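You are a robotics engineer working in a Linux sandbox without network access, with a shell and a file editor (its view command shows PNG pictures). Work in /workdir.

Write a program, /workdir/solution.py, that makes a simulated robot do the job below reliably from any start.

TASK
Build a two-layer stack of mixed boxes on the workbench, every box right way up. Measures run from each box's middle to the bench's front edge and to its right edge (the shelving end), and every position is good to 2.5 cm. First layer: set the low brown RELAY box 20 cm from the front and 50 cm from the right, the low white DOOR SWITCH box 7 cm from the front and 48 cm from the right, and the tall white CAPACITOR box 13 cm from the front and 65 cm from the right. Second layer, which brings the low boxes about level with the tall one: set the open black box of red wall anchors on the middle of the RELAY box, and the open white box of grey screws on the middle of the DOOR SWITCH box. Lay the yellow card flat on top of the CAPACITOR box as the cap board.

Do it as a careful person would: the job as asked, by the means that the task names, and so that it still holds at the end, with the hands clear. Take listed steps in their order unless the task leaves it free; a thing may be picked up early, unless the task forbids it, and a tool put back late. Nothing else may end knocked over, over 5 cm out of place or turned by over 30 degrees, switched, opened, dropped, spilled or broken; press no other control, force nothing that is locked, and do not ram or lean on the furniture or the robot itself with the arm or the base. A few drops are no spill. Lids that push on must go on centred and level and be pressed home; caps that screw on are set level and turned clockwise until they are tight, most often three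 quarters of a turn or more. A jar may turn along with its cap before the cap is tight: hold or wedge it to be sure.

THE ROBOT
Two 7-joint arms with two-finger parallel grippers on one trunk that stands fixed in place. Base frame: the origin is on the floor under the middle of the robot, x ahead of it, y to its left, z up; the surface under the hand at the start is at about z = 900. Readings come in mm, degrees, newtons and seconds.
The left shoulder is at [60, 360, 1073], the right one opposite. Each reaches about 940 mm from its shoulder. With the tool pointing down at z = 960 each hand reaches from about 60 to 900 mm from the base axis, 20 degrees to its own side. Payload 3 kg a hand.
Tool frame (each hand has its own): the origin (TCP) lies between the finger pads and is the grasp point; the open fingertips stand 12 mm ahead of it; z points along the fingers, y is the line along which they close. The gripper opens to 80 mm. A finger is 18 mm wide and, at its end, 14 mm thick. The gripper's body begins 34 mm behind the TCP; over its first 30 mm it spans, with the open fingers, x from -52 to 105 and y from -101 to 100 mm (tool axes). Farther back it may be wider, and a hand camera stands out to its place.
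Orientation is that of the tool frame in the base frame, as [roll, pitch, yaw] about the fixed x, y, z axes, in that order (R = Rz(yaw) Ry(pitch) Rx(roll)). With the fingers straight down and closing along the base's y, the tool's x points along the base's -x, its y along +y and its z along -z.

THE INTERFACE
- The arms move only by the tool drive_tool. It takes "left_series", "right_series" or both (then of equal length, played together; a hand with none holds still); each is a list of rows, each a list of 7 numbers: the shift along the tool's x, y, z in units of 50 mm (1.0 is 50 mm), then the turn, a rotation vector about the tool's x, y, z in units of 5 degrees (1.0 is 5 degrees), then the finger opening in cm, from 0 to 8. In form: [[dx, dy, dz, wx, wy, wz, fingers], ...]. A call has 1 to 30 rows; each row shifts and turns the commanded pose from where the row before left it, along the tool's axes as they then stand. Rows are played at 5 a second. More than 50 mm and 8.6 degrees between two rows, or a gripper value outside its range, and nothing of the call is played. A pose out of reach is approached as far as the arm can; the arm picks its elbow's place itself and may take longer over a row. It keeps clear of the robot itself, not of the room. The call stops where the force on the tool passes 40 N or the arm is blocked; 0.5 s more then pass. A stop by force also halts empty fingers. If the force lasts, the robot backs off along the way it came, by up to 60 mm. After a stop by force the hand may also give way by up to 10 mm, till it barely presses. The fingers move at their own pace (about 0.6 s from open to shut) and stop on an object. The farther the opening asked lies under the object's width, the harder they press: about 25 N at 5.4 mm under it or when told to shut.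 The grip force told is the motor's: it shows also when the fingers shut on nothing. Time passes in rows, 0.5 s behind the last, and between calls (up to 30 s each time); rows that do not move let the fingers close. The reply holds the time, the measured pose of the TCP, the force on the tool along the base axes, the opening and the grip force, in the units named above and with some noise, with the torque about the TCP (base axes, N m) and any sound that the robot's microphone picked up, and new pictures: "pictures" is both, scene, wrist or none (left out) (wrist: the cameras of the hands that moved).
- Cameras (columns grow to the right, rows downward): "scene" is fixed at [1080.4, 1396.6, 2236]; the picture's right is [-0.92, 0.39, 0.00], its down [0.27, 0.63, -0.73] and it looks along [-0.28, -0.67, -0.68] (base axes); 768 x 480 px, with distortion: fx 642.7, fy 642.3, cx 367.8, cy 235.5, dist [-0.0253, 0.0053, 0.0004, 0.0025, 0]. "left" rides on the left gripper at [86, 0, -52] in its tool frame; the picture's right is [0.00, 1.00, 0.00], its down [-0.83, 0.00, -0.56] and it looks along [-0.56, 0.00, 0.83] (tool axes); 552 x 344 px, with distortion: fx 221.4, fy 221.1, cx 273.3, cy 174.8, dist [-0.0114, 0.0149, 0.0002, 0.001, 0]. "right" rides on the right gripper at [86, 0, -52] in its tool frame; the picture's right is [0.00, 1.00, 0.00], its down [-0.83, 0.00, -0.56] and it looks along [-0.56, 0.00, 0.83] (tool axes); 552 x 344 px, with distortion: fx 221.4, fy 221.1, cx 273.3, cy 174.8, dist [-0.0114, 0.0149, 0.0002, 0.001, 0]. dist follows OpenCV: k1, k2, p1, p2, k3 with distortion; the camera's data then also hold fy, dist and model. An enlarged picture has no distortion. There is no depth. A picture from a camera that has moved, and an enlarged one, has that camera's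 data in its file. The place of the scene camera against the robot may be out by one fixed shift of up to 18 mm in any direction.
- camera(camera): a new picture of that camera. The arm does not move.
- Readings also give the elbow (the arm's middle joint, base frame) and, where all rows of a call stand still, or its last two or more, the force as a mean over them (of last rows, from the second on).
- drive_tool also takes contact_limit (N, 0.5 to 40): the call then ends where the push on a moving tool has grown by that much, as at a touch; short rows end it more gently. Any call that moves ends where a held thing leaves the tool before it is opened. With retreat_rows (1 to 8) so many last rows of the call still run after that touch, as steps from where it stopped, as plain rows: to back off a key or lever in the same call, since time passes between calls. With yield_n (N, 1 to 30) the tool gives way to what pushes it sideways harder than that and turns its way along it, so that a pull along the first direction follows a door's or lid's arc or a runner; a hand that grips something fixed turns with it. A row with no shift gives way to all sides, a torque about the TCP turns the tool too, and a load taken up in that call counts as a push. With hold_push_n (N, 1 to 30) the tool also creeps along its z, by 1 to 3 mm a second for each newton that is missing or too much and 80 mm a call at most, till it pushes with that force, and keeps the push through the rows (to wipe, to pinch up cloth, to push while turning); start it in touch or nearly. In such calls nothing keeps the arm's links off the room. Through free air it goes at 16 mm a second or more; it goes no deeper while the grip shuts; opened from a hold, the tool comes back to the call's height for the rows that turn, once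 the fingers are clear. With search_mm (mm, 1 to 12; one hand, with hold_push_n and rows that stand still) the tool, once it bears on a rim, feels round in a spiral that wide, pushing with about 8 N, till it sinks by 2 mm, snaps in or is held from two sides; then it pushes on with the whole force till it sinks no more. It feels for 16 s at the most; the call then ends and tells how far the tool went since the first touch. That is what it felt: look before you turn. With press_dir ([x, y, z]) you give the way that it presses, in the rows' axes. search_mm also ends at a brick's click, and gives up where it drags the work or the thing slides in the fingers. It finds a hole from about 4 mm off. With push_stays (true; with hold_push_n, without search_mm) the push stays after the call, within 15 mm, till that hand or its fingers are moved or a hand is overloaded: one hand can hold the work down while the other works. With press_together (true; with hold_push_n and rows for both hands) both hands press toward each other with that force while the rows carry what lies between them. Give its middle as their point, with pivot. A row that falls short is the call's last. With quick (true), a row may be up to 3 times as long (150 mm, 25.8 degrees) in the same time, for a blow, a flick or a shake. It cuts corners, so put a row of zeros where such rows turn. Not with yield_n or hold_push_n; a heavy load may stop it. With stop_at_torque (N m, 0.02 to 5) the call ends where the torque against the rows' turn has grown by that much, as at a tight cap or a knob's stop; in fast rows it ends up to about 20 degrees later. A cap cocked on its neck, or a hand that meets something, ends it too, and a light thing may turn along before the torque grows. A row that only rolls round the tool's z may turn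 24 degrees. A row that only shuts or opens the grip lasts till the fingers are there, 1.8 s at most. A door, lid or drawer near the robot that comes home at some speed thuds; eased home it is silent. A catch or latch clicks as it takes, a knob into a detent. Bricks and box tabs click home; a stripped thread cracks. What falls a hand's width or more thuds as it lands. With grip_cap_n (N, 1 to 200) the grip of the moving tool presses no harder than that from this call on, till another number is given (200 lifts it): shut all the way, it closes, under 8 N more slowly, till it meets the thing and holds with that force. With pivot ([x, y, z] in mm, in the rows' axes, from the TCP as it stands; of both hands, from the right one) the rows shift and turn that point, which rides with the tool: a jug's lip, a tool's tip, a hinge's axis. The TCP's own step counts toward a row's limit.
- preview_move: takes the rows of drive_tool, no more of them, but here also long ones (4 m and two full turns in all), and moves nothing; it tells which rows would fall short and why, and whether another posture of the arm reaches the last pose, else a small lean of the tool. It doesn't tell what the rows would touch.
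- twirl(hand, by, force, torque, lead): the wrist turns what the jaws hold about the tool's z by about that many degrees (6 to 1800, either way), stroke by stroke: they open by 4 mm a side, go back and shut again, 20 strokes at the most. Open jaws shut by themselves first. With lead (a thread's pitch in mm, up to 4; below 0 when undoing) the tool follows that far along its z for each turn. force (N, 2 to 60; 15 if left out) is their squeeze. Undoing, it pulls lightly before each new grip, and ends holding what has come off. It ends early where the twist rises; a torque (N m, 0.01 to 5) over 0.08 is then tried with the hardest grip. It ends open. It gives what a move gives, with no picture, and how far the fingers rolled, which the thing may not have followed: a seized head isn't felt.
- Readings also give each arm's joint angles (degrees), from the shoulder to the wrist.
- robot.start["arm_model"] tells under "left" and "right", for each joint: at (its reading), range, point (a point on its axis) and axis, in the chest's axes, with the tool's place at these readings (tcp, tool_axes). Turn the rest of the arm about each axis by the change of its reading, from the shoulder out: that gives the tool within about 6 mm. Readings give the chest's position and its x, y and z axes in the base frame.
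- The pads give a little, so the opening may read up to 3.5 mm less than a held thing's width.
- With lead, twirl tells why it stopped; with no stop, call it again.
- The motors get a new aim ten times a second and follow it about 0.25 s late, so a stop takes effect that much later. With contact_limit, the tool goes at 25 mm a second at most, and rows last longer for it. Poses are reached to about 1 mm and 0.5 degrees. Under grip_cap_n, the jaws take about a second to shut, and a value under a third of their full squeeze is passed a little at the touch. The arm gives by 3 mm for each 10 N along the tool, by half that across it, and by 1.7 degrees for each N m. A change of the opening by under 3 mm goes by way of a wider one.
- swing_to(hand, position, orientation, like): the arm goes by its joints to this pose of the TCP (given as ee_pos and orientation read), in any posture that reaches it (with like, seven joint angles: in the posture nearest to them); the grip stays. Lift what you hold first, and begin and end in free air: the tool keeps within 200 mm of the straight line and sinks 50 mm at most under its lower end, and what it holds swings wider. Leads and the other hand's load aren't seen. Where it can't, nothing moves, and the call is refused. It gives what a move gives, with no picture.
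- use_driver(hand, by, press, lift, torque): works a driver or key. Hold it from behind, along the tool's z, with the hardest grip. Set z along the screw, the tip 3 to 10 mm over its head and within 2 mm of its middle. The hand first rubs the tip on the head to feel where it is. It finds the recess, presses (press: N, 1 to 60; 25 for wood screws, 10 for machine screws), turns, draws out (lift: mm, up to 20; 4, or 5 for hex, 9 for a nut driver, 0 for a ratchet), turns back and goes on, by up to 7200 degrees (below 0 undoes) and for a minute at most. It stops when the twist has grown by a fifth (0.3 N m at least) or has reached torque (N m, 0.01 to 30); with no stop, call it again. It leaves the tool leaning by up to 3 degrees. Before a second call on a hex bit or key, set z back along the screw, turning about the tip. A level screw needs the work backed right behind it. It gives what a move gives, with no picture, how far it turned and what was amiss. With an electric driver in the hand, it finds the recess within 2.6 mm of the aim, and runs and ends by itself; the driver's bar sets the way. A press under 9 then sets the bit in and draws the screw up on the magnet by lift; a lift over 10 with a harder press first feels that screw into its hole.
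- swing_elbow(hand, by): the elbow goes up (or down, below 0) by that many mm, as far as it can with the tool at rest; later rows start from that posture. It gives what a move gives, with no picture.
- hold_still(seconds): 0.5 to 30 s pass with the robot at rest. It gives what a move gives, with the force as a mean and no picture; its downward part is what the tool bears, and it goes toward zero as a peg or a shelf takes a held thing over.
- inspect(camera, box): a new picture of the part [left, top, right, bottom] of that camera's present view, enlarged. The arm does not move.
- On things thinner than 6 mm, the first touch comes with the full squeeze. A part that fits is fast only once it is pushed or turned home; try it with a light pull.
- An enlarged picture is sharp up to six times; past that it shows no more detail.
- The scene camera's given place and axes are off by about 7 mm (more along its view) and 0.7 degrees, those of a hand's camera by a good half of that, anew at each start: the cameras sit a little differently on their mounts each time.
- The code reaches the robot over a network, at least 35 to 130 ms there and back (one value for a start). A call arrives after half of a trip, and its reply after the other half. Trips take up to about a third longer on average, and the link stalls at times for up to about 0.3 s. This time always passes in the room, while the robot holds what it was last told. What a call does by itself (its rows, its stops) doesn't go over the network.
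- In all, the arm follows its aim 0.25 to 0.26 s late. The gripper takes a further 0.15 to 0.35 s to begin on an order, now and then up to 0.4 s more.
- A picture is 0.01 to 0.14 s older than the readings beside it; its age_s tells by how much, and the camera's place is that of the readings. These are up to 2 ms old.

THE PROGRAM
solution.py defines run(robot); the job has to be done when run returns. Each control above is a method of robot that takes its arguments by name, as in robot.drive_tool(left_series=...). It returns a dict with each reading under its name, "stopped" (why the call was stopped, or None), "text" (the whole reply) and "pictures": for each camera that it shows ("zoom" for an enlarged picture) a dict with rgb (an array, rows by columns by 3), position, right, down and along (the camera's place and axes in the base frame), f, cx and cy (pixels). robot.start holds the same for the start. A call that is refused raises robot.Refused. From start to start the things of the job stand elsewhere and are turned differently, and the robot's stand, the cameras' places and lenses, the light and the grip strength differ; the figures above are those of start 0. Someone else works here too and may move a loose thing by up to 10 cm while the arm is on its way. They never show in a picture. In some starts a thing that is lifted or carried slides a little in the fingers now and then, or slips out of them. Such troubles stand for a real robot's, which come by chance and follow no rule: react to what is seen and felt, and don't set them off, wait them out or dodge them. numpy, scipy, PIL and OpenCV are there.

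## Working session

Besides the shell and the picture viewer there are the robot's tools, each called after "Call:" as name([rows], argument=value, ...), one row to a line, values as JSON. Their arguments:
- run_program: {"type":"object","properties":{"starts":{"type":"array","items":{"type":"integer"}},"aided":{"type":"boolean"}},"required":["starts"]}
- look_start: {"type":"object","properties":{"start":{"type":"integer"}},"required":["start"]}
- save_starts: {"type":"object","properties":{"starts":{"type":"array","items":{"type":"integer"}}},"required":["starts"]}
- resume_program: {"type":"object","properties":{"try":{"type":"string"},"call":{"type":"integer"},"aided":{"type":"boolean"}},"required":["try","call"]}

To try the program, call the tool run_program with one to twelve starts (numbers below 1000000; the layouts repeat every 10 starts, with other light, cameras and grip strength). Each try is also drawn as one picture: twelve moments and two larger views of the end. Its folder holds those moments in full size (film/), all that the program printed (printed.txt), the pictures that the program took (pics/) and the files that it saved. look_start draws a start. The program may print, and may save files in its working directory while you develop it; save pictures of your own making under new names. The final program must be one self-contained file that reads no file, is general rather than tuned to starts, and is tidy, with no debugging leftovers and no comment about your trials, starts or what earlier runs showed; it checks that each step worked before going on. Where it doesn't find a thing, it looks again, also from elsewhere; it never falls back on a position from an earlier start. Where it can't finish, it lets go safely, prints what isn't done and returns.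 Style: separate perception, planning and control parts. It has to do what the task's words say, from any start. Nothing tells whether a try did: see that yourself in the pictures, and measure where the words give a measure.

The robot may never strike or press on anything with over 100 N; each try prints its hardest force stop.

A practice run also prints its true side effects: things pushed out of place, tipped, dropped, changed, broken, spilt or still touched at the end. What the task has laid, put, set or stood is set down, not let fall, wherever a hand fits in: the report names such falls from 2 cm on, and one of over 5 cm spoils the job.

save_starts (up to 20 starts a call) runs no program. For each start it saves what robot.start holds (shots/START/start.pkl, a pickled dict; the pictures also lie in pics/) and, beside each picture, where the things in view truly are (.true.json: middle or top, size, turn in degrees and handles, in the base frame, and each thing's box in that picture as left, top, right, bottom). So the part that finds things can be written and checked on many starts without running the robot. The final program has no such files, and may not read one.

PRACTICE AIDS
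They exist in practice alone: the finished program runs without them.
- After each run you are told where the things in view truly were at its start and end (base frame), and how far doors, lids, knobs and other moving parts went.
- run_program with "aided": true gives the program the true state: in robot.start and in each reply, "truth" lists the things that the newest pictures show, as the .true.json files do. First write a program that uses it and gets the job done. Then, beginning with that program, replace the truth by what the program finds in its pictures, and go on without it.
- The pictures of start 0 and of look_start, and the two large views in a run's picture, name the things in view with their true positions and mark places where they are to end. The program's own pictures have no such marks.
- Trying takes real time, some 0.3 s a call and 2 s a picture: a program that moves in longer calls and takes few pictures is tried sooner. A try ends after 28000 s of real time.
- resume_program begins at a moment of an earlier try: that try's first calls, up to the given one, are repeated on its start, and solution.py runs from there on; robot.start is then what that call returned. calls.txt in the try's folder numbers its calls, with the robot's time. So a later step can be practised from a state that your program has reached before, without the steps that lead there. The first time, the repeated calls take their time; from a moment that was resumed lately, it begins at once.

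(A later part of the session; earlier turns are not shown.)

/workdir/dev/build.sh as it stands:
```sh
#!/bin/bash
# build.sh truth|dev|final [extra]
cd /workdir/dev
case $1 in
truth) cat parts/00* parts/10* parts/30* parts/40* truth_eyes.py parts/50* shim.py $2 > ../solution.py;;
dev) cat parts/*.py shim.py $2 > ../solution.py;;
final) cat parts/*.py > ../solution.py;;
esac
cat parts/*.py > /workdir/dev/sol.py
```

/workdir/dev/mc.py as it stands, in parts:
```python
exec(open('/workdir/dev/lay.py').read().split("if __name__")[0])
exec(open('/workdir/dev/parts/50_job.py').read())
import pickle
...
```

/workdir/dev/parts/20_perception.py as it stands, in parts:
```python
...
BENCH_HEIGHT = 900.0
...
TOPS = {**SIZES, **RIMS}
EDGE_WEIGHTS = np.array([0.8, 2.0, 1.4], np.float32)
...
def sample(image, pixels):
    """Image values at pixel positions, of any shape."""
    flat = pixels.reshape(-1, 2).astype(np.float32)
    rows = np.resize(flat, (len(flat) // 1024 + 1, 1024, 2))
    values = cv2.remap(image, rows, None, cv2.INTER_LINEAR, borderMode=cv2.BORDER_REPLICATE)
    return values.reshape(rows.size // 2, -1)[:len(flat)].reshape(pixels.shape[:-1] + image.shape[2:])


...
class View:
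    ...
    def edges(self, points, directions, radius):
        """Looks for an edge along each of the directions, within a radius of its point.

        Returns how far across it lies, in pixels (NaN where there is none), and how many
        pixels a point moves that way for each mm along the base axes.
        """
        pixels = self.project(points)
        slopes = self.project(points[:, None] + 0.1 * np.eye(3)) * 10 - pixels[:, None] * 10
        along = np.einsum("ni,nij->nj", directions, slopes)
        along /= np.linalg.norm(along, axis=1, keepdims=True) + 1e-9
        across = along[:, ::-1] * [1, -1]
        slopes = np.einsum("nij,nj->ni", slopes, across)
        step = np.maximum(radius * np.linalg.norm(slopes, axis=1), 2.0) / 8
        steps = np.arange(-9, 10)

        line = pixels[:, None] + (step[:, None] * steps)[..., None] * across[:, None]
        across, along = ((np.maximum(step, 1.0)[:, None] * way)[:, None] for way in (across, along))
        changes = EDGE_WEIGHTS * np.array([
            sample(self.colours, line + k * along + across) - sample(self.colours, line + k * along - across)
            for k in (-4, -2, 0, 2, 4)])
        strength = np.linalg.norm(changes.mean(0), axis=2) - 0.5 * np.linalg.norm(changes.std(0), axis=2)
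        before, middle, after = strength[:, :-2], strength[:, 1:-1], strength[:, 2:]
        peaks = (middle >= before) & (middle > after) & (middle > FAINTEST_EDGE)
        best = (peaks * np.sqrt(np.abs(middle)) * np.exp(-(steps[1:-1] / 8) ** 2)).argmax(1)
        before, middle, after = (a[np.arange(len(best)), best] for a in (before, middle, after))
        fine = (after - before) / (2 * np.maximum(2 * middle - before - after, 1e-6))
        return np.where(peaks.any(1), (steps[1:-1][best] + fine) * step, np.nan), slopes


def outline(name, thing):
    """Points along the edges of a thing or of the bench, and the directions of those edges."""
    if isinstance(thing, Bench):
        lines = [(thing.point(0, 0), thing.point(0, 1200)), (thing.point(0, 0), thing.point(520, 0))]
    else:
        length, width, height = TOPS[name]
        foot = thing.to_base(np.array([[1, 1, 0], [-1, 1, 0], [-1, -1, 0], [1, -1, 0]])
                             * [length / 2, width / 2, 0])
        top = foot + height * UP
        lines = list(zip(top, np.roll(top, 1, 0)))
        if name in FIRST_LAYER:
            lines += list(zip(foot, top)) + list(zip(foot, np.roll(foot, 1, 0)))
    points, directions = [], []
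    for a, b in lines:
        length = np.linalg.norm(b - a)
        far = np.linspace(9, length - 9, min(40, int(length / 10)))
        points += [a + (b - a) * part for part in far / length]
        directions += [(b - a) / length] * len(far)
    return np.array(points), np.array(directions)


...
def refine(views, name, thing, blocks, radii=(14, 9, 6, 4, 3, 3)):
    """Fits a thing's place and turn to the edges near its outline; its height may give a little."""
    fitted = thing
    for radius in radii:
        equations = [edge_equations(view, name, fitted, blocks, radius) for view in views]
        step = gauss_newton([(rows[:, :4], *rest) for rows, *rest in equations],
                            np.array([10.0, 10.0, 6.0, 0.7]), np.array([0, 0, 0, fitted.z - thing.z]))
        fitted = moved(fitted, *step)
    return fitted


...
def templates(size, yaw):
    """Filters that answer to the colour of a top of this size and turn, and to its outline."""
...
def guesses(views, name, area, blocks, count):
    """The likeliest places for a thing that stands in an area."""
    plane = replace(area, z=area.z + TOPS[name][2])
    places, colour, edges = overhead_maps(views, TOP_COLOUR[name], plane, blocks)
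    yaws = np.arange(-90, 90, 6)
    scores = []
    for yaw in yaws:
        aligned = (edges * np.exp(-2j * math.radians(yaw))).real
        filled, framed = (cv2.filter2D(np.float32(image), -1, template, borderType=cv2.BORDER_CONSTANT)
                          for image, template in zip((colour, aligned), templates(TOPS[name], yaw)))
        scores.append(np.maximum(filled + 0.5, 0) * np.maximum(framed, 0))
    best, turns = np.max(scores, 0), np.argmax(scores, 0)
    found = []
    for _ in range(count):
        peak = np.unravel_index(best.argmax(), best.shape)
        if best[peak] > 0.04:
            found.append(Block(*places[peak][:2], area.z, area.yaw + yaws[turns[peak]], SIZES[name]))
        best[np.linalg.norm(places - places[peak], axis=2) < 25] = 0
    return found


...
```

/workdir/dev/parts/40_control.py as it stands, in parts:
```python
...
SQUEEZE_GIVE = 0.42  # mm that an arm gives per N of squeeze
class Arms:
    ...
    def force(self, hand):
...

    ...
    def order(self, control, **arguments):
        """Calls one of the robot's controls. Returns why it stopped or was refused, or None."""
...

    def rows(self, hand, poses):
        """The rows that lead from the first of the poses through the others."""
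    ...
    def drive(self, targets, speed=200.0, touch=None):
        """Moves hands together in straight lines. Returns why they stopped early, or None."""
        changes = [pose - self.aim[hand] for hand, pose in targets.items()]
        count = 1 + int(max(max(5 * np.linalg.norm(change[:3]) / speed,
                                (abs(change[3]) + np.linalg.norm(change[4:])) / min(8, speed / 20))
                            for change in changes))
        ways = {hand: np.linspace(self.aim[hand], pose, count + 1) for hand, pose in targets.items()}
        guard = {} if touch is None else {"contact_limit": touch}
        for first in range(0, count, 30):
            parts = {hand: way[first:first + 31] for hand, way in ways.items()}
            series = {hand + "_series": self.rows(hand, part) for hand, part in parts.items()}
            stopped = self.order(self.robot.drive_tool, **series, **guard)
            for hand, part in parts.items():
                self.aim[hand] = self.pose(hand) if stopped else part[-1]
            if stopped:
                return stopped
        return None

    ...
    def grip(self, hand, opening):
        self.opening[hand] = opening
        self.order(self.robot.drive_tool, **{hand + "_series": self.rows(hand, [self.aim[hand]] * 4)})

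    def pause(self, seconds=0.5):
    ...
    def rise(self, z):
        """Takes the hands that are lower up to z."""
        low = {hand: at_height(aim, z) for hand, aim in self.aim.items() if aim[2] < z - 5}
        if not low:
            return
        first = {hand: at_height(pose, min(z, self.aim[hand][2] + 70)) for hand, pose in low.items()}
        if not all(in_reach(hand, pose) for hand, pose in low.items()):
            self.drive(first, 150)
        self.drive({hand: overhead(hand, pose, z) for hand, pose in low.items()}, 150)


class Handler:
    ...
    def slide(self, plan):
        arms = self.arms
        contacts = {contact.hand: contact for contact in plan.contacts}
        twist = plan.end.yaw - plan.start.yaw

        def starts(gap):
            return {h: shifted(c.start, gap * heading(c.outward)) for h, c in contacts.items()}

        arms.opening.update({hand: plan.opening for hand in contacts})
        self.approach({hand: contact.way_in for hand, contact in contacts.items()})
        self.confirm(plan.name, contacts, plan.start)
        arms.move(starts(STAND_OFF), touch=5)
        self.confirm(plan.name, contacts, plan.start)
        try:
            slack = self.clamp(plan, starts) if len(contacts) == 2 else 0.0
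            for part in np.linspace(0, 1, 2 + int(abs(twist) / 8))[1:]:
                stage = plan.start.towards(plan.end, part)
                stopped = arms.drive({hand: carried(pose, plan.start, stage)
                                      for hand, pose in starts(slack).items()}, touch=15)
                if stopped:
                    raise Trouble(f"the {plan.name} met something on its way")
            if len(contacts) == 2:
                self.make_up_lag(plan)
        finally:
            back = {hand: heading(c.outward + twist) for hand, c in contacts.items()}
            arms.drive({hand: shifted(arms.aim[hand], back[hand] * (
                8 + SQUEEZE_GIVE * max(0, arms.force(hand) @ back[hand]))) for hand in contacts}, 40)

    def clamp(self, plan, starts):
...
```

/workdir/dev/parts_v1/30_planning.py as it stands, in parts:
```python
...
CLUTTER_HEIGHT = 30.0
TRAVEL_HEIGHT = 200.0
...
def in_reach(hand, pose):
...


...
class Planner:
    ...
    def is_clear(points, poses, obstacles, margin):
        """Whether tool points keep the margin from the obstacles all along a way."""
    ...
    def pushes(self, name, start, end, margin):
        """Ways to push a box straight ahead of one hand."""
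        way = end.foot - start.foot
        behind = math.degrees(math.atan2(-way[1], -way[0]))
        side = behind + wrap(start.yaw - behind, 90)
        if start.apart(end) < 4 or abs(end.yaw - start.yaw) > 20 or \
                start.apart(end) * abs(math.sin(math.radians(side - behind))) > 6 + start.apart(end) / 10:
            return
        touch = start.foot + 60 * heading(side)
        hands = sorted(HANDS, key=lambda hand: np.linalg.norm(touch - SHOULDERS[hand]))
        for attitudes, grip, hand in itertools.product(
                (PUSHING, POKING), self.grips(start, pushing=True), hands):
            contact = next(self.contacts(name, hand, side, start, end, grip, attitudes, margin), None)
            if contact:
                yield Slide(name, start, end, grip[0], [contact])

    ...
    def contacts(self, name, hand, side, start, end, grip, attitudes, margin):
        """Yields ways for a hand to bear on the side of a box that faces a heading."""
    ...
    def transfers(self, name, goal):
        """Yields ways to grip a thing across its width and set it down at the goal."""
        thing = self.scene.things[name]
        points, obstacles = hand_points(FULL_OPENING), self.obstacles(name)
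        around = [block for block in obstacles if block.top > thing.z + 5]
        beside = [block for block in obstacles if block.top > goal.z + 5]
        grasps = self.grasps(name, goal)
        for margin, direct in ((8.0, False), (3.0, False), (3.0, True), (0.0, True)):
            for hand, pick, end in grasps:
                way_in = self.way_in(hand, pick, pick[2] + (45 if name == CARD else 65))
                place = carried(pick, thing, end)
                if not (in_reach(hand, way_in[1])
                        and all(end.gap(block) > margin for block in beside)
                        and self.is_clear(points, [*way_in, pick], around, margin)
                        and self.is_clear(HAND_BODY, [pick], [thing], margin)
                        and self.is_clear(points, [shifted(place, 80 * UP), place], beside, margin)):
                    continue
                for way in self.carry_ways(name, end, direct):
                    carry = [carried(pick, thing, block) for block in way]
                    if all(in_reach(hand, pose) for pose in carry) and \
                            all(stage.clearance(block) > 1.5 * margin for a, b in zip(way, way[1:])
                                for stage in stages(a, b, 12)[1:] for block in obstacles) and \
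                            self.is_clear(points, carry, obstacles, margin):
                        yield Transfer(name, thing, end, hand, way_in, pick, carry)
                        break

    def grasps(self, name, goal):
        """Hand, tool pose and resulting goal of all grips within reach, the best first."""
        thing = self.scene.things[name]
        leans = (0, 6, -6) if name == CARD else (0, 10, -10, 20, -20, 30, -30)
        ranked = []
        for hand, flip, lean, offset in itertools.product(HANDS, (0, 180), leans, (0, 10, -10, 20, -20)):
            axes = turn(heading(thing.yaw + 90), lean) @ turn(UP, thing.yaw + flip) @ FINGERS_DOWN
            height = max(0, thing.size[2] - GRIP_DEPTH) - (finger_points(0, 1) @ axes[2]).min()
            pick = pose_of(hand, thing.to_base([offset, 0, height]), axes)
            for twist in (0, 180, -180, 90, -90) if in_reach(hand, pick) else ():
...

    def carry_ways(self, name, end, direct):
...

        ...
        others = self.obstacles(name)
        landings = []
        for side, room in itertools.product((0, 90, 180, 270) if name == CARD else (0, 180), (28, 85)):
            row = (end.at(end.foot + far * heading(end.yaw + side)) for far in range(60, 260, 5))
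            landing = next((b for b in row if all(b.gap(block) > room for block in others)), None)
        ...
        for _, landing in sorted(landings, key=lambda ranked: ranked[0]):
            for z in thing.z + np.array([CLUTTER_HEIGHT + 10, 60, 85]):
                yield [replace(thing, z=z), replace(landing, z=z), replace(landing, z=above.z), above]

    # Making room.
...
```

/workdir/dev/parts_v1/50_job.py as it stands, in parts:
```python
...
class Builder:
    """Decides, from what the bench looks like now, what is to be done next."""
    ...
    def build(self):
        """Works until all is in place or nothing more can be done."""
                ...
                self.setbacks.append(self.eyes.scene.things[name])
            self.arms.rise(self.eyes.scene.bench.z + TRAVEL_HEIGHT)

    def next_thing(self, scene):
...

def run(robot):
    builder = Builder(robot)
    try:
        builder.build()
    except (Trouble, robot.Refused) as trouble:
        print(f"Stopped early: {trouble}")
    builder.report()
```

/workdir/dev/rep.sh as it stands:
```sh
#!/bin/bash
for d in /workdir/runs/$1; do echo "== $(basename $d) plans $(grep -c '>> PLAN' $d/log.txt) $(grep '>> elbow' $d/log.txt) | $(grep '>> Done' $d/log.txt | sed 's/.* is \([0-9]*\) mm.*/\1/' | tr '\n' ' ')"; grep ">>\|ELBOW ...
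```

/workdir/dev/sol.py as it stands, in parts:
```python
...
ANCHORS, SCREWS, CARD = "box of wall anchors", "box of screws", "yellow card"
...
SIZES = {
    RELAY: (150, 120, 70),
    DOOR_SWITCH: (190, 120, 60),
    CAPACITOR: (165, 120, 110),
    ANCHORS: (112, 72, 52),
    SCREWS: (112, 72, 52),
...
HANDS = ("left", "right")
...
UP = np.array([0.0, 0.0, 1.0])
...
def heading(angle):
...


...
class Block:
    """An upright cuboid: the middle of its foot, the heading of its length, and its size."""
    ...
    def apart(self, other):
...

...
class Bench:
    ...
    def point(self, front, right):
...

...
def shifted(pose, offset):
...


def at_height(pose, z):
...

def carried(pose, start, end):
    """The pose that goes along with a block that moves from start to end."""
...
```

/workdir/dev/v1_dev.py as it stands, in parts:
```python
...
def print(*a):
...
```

```bash
cd /workdir/dev; python3 - <<'EOF'
def edit(p,pairs):
    s=open(p).read()
    for a,b in pairs:
        assert s.count(a)==1,(p,a)
        s=s.replace(a,b)
    open(p,'w').write(s)
edit('parts/20_perception.py',[
('''    return values.reshape(rows.size // 2, -1)[:len(flat)].reshape(pixels.shape[:-1] + image.shape[2:])
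''','''    values = values.reshape(rows.size // 2, -1)[:len(flat)]
    return values.reshape(pixels.shape[:-1] + image.shape[2:])
'''),
('''        changes = EDGE_WEIGHTS * np.array([
            sample(self.colours, line + k * along + across) - sample(self.colours, line + k * along - across)
            for k in (-4, -2, 0, 2, 4)])
        strength = np.linalg.norm(changes.mean(0), axis=2) - 0.5 * np.linalg.norm(changes.std(0), axis=2)
''','''        lines = np.array([line + k * along for k in (-4, -2, 0, 2, 4)])
        changes = sample(self.colours, lines + across) - sample(self.colours, lines - across)
        mean, spread = np.linalg.norm(EDGE_WEIGHTS * [changes.mean(0), changes.std(0)], axis=-1)
        strength = mean - 0.5 * spread
'''),
('''        lines = [(thing.point(0, 0), thing.point(0, 1200)), (thing.point(0, 0), thing.point(520, 0))]
''','''        lines = [(thing.point(0, 0), thing.point(*far_end)) for far_end in ((0, 1200), (520, 0))]
'''),
('''    fitted = thing
    for radius in radii:
''','''    fitted, prior = thing, np.array([10.0, 10.0, 6.0, 0.7])
    for radius in radii:
'''),
('''                            np.array([10.0, 10.0, 6.0, 0.7]), np.array([0, 0, 0, fitted.z - thing.z]))
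''','''                            prior, np.array([0, 0, 0, fitted.z - thing.z]))
'''),
('''        filled, framed = (cv2.filter2D(np.float32(image), -1, template, borderType=cv2.BORDER_CONSTANT)
                          for image, template in zip((colour, aligned), templates(TOPS[name], yaw)))
''','''        filled, framed = (
            cv2.filter2D(np.float32(image), -1, template, borderType=cv2.BORDER_CONSTANT)
            for image, template in zip((colour, aligned), templates(TOPS[name], yaw)))
'''),
('''            found.append(Block(*places[peak][:2], area.z, area.yaw + yaws[turns[peak]], SIZES[name]))
''','''            x, y, _ = places[peak]
            found.append(Block(x, y, area.z, area.yaw + yaws[turns[peak]], SIZES[name]))
'''),
])
edit('parts/30_planning.py',[
('''        if start.apart(end) < 4 or abs(end.yaw - start.yaw) > 20 or \\
                start.apart(end) * abs(math.sin(math.radians(side - behind))) > 6 + start.apart(end) / 10:
''','''        far, sideways = start.apart(end), abs(way @ heading(side + 90))
        if far < 4 or sideways > 6 + far / 10 or abs(end.yaw - start.yaw) > 20:
'''),
('''            contact = next(self.contacts(name, hand, side, start, end, grip, attitudes, margin), None)
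            if contact:
''','''            contacts = self.contacts(name, hand, side, start, end, grip, attitudes, margin)
            if contact := next(contacts, None):
'''),
('''                place = carried(pick, thing, end)
                if not (in_reach''','''                place = carried(pick, thing, end)
                way_out = [place, shifted(place, 80 * UP)]
                if not (in_reach'''),
('''self.is_clear(points, [shifted(place, 80 * UP), place], beside, margin)):''','''self.is_clear(points, way_out, beside, margin)):'''),
('''        ranked = []
        for hand, flip, lean, offset in itertools.product(HANDS, (0, 180), leans, (0, 10, -10, 20, -20)):
''','''        offsets = (0, 10, -10, 20, -20)
        ranked = []
        for hand, flip, lean, offset in itertools.product(HANDS, (0, 180), leans, offsets):
'''),
('''        landings = []
        for side, room in itertools.product((0, 90, 180, 270) if name == CARD else (0, 180), (28, 85)):
''','''        sides = (0, 90, 180, 270) if name == CARD else (0, 180)
        landings = []
        for side, room in itertools.product(sides, (28, 85)):
'''),
('''            for z in thing.z + np.array([CLUTTER_HEIGHT + 10, 60, 85]):
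                yield [replace(thing, z=z), replace(landing, z=z), replace(landing, z=above.z), above]
''','''            risen = replace(landing, z=above.z)
            for z in thing.z + np.array([CLUTTER_HEIGHT + 10, 60, 85]):
                yield [replace(thing, z=z), replace(landing, z=z), risen, above]
'''),
])
edit('parts/40_control.py',[
('''        ways = {hand: np.linspace(self.aim[hand], pose, count + 1) for hand, pose in targets.items()}
''','''        ways = {hand: np.linspace(self.aim[hand], targets[hand], count + 1) for hand in targets}
'''),
('''        self.order(self.robot.drive_tool, **{hand + "_series": self.rows(hand, [self.aim[hand]] * 4)})
''','''        still = self.rows(hand, [self.aim[hand]] * 4)
        self.order(self.robot.drive_tool, **{hand + "_series": still})
'''),
('''        first = {hand: at_height(pose, min(z, self.aim[hand][2] + 70)) for hand, pose in low.items()}
        if not all(in_reach(hand, pose) for hand, pose in low.items()):
            self.drive(first, 150)
''','''        if not all(in_reach(hand, pose) for hand, pose in low.items()):
            self.drive({hand: at_height(self.aim[hand], min(z, self.aim[hand][2] + 70))
                        for hand in low}, 150)
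'''),
('''            back = {hand: heading(c.outward + twist) for hand, c in contacts.items()}
            arms.drive({hand: shifted(arms.aim[hand], back[hand] * (
                8 + SQUEEZE_GIVE * max(0, arms.force(hand) @ back[hand]))) for hand in contacts}, 40)
''','''            self.let_go({hand: heading(c.outward + twist) for hand, c in contacts.items()})

    def let_go(self, outward):
        """Draws hands back from a box, by as much as their arms had given and a little more."""
        arms = self.arms
        far = {hand: 8 + SQUEEZE_GIVE * max(0, arms.force(hand) @ outward[hand]) for hand in outward}
        arms.drive({hand: shifted(arms.aim[hand], far[hand] * outward[hand]) for hand in far}, 40)
'''),
('''        far = {hand: 8 + SQUEEZE_GIVE * max(0, arms.force(hand) @ outward[hand]) for hand in outward}
        arms.drive({hand: shifted(arms.aim[hand], far[hand] * outward[hand]) for hand in far}, 40)
''','''        back = {hand: way * (8 + SQUEEZE_GIVE * max(0, arms.force(hand) @ way))
                for hand, way in outward.items()}
        arms.drive({hand: shifted(arms.aim[hand], step) for hand, step in back.items()}, 40)
'''),
])
edit('parts/50_job.py',[
('''def run(robot):
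    builder = Builder(robot)
    try:
        builder.build()
    except (Trouble, robot.Refused) as trouble:
        print(f"Stopped early: {trouble}")
''','''def run(robot):
    builder = Builder(robot)
    try:
        builder.build()
    except robot.Refused as refusal:
        print(f"Stopped early: {refusal}")
        builder.withdraw()
'''),
('''            self.arms.rise(self.eyes.scene.bench.z + TRAVEL_HEIGHT)
''','''            self.withdraw()

    def withdraw(self):
        self.arms.rise(BENCH_HEIGHT + TRAVEL_HEIGHT)
'''),
])
EOF
./build.sh final; awk 'length>100 {print FILENAME":"FNR": "$0}' parts/*.py; export OMP_NUM_THREADS=1; (timeout 550 python3 t5.py '006_start2[0-2]' > /tmp/a.txt 2>&1 & timeout 550 python3 t5.py '006_start2[5-7]' > /tmp/b.txt 2>&1; wait); cat /tmp/a.txt /tmp/b.txt
```

```text
006_start20 bench [0.78 0.01 0.55 0.18] cpu/survey 5.4
006_start21 bench [-1.78 -0.18  0.61  0.01] cpu/survey 7.0
006_start22 bench [-1.4   1.33  1.16 -0.06] cpu/survey 6.3
RELAY box 27 [-0.42 -0.22  0.18] [0.67 0.38 0.34] [1.43 1.06 0.69] rating [0.73 0.79 0.85]
DOOR SWITCH box 27 [ 0.02 -0.28  0.08] [1.08 0.66 0.15] [1.76 1.19 0.39] rating [0.7  0.77 0.85]
CAPACITOR box 27 [-0.4  -0.26  0.09] [0.88 0.43 0.2 ] [2.11 1.35 0.65] rating [0.85 0.87 0.91]
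box of wall anchors 27 [-0.78 -0.75 -0.54] [0.69 0.55 0.79] [1.98 1.94 2.34] rating [0.69 0.75 0.81]
box of screws 27 [0.53 1.34 0.5 ] [1.94 0.62 0.56] [4.04 1.96 1.45] rating [0.79 0.8  0.9 ]
yellow card 27 [-0.31 -1.1   0.17] [0.9  0.75 0.3 ] [1.89 2.2  0.51] rating [0.92 0.92 0.92]
006_start25 bench [2.41 1.32 1.   0.09] cpu/survey 6.2
006_start26 bench [ 0.93  0.85 -0.3   0.09] cpu/survey 7.1
006_start27 bench [-1.57 -0.51 -0.62  0.03] cpu/survey 6.4
RELAY box 23 [-0.53 -0.27  0.18] [0.4  0.23 0.13] [1.6  0.69 0.49] rating [0.76 0.77 0.84]
DOOR SWITCH box 23 [-0.48 -0.69  0.18] [0.7  0.65 0.19] [1.48 1.68 0.53] rating [0.75 0.78 0.86]
CAPACITOR box 23 [-0.75 -0.17  0.09] [0.67 0.6  0.17] [1.59 1.26 0.47] rating [0.78 0.83 0.89]
box of wall anchors 23 [-1.05 -0.35 -0.53] [0.87 0.49 0.64] [2.72 1.18 2.  ] rating [0.74 0.79 0.85]
box of screws 23 [0.03 0.86 0.4 ] [2.14 0.59 0.44] [3.22 1.76 1.57] rating [0.78 0.79 0.86]
yellow card 23 [-1.17 -1.    0.36] [0.85 0.95 0.33] [2.52 2.34 0.77] rating [0.78 0.82 0.9 ]
```

```bash
cd /workdir/dev; ./build.sh dev
```

```text
(no output)
```

Call:
run_program(starts=[36], aided=true)

```text
start 36: the program ran to its end; ended at 336 s after 212 calls; force stops 0; side effects: none; picture: runs/015_start36/film.png
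truly, at the start (base frame, mm): parts box middle [800.0, -50.0, 935.0], turned -90.0 degrees; workbench front top [570.0, 150.0, 900.0], turned -90.0 degrees; parts box middle [492.0, -184.0, 930.0], turned -90.0 degrees; parts box middle [570.0, 292.0, 955.0], turned 0.0 degrees; box of wall anchors middle [795.0, 219.0, 926.0], turned 0.0 degrees; box of wood screws middle [695.0, -266.0, 926.0], turned 0.0 degrees; index card middle [669.0, 539.0, 901.0], turned 68.0 degrees; time dial middle [924.0, 296.0, 1018.0], turned to 0.0 degrees (shut 0.0, open 300.0); case screw middle [765.0, -405.0, 921.0], turned -90.0 degrees; case screw middle [765.0, -421.0, 921.0], turned -90.0 degrees; stop button middle [929.0, 318.0, 954.0], slid to -0.0 (shut 0.0, open 2.0); case screw middle [785.0, -413.0, 921.0], turned -90.0 degrees; start button middle [929.0, 274.0, 954.0], slid to -0.0 (shut 0.0, open 2.0); steel parts dish middle [775.0, -420.0, 915.0], turned -90.0 degrees; case screw middle [785.0, -429.0, 921.0], turned -90.0 degrees; crumpled foil wrapper middle [902.0, 200.0, 911.0]
truly, at the end (base frame, mm): parts box middle [643.0, -40.0, 935.0], turned -90.0 degrees; parts box middle [506.0, -57.0, 930.0], turned -90.0 degrees; parts box middle [567.0, 115.0, 955.0], turned 0.0 degrees; box of wall anchors middle [643.0, -41.0, 995.0], turned 1.0 degrees; box of wood screws middle [506.0, -59.0, 986.0], turned 90.0 degrees; index card middle [563.0, 115.0, 1011.0], turned 0.0 degrees
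truly, parts that move: time dial turns from 0 (shut) to 300 (open) degrees: 0 at the start, 0 to 0 on the way, 0 at the end; stop button slides from 0 (shut) to 2 (open) mm: -0 at the start, -0 to -0 on the way, -0 at the end; start button slides from 0 (shut) to 2 (open) mm: -0 at the start, -0 to -0 on the way, -0 at the end; power dial turns from 0 (shut) to 120 (open) degrees: 120 at the start, 120 to 120 on the way, 120 at the end; third roller wheel turns from 0 (shut) to 360 (open) degrees: -0.1 at the start, -0.1 to -0.1 on the way, -0.1 at the end; microwave door turns from 0 (shut) to 112 (open) degrees: 0 at the start, 0 to 0 on the way, 0 at the end; first roller wheel turns from 0 (shut) to 360 (open) degrees: 0.1 at the start, 0.1 to 0.1 on the way, 0.1 at the end
```

```bash
cd /workdir/dev; ./rep.sh '015_*'; ./build.sh final; cp ../solution.py v2_final.py; md5sum ../solution.py
```

```text
== 015_start36 plans 7 >> elbow -368.8 clock 336.1 real 551 cpu 76 | 4 4 4 1 2 2 
>> CAPACITOR box: stopped in row 2 (right hand): the force on the tool changed by as much as was asked; the commanded pose now lies on the row's line, as far along as the
7e6dbff1d5712b8543c9354d14609eb8  ../solution.py
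```

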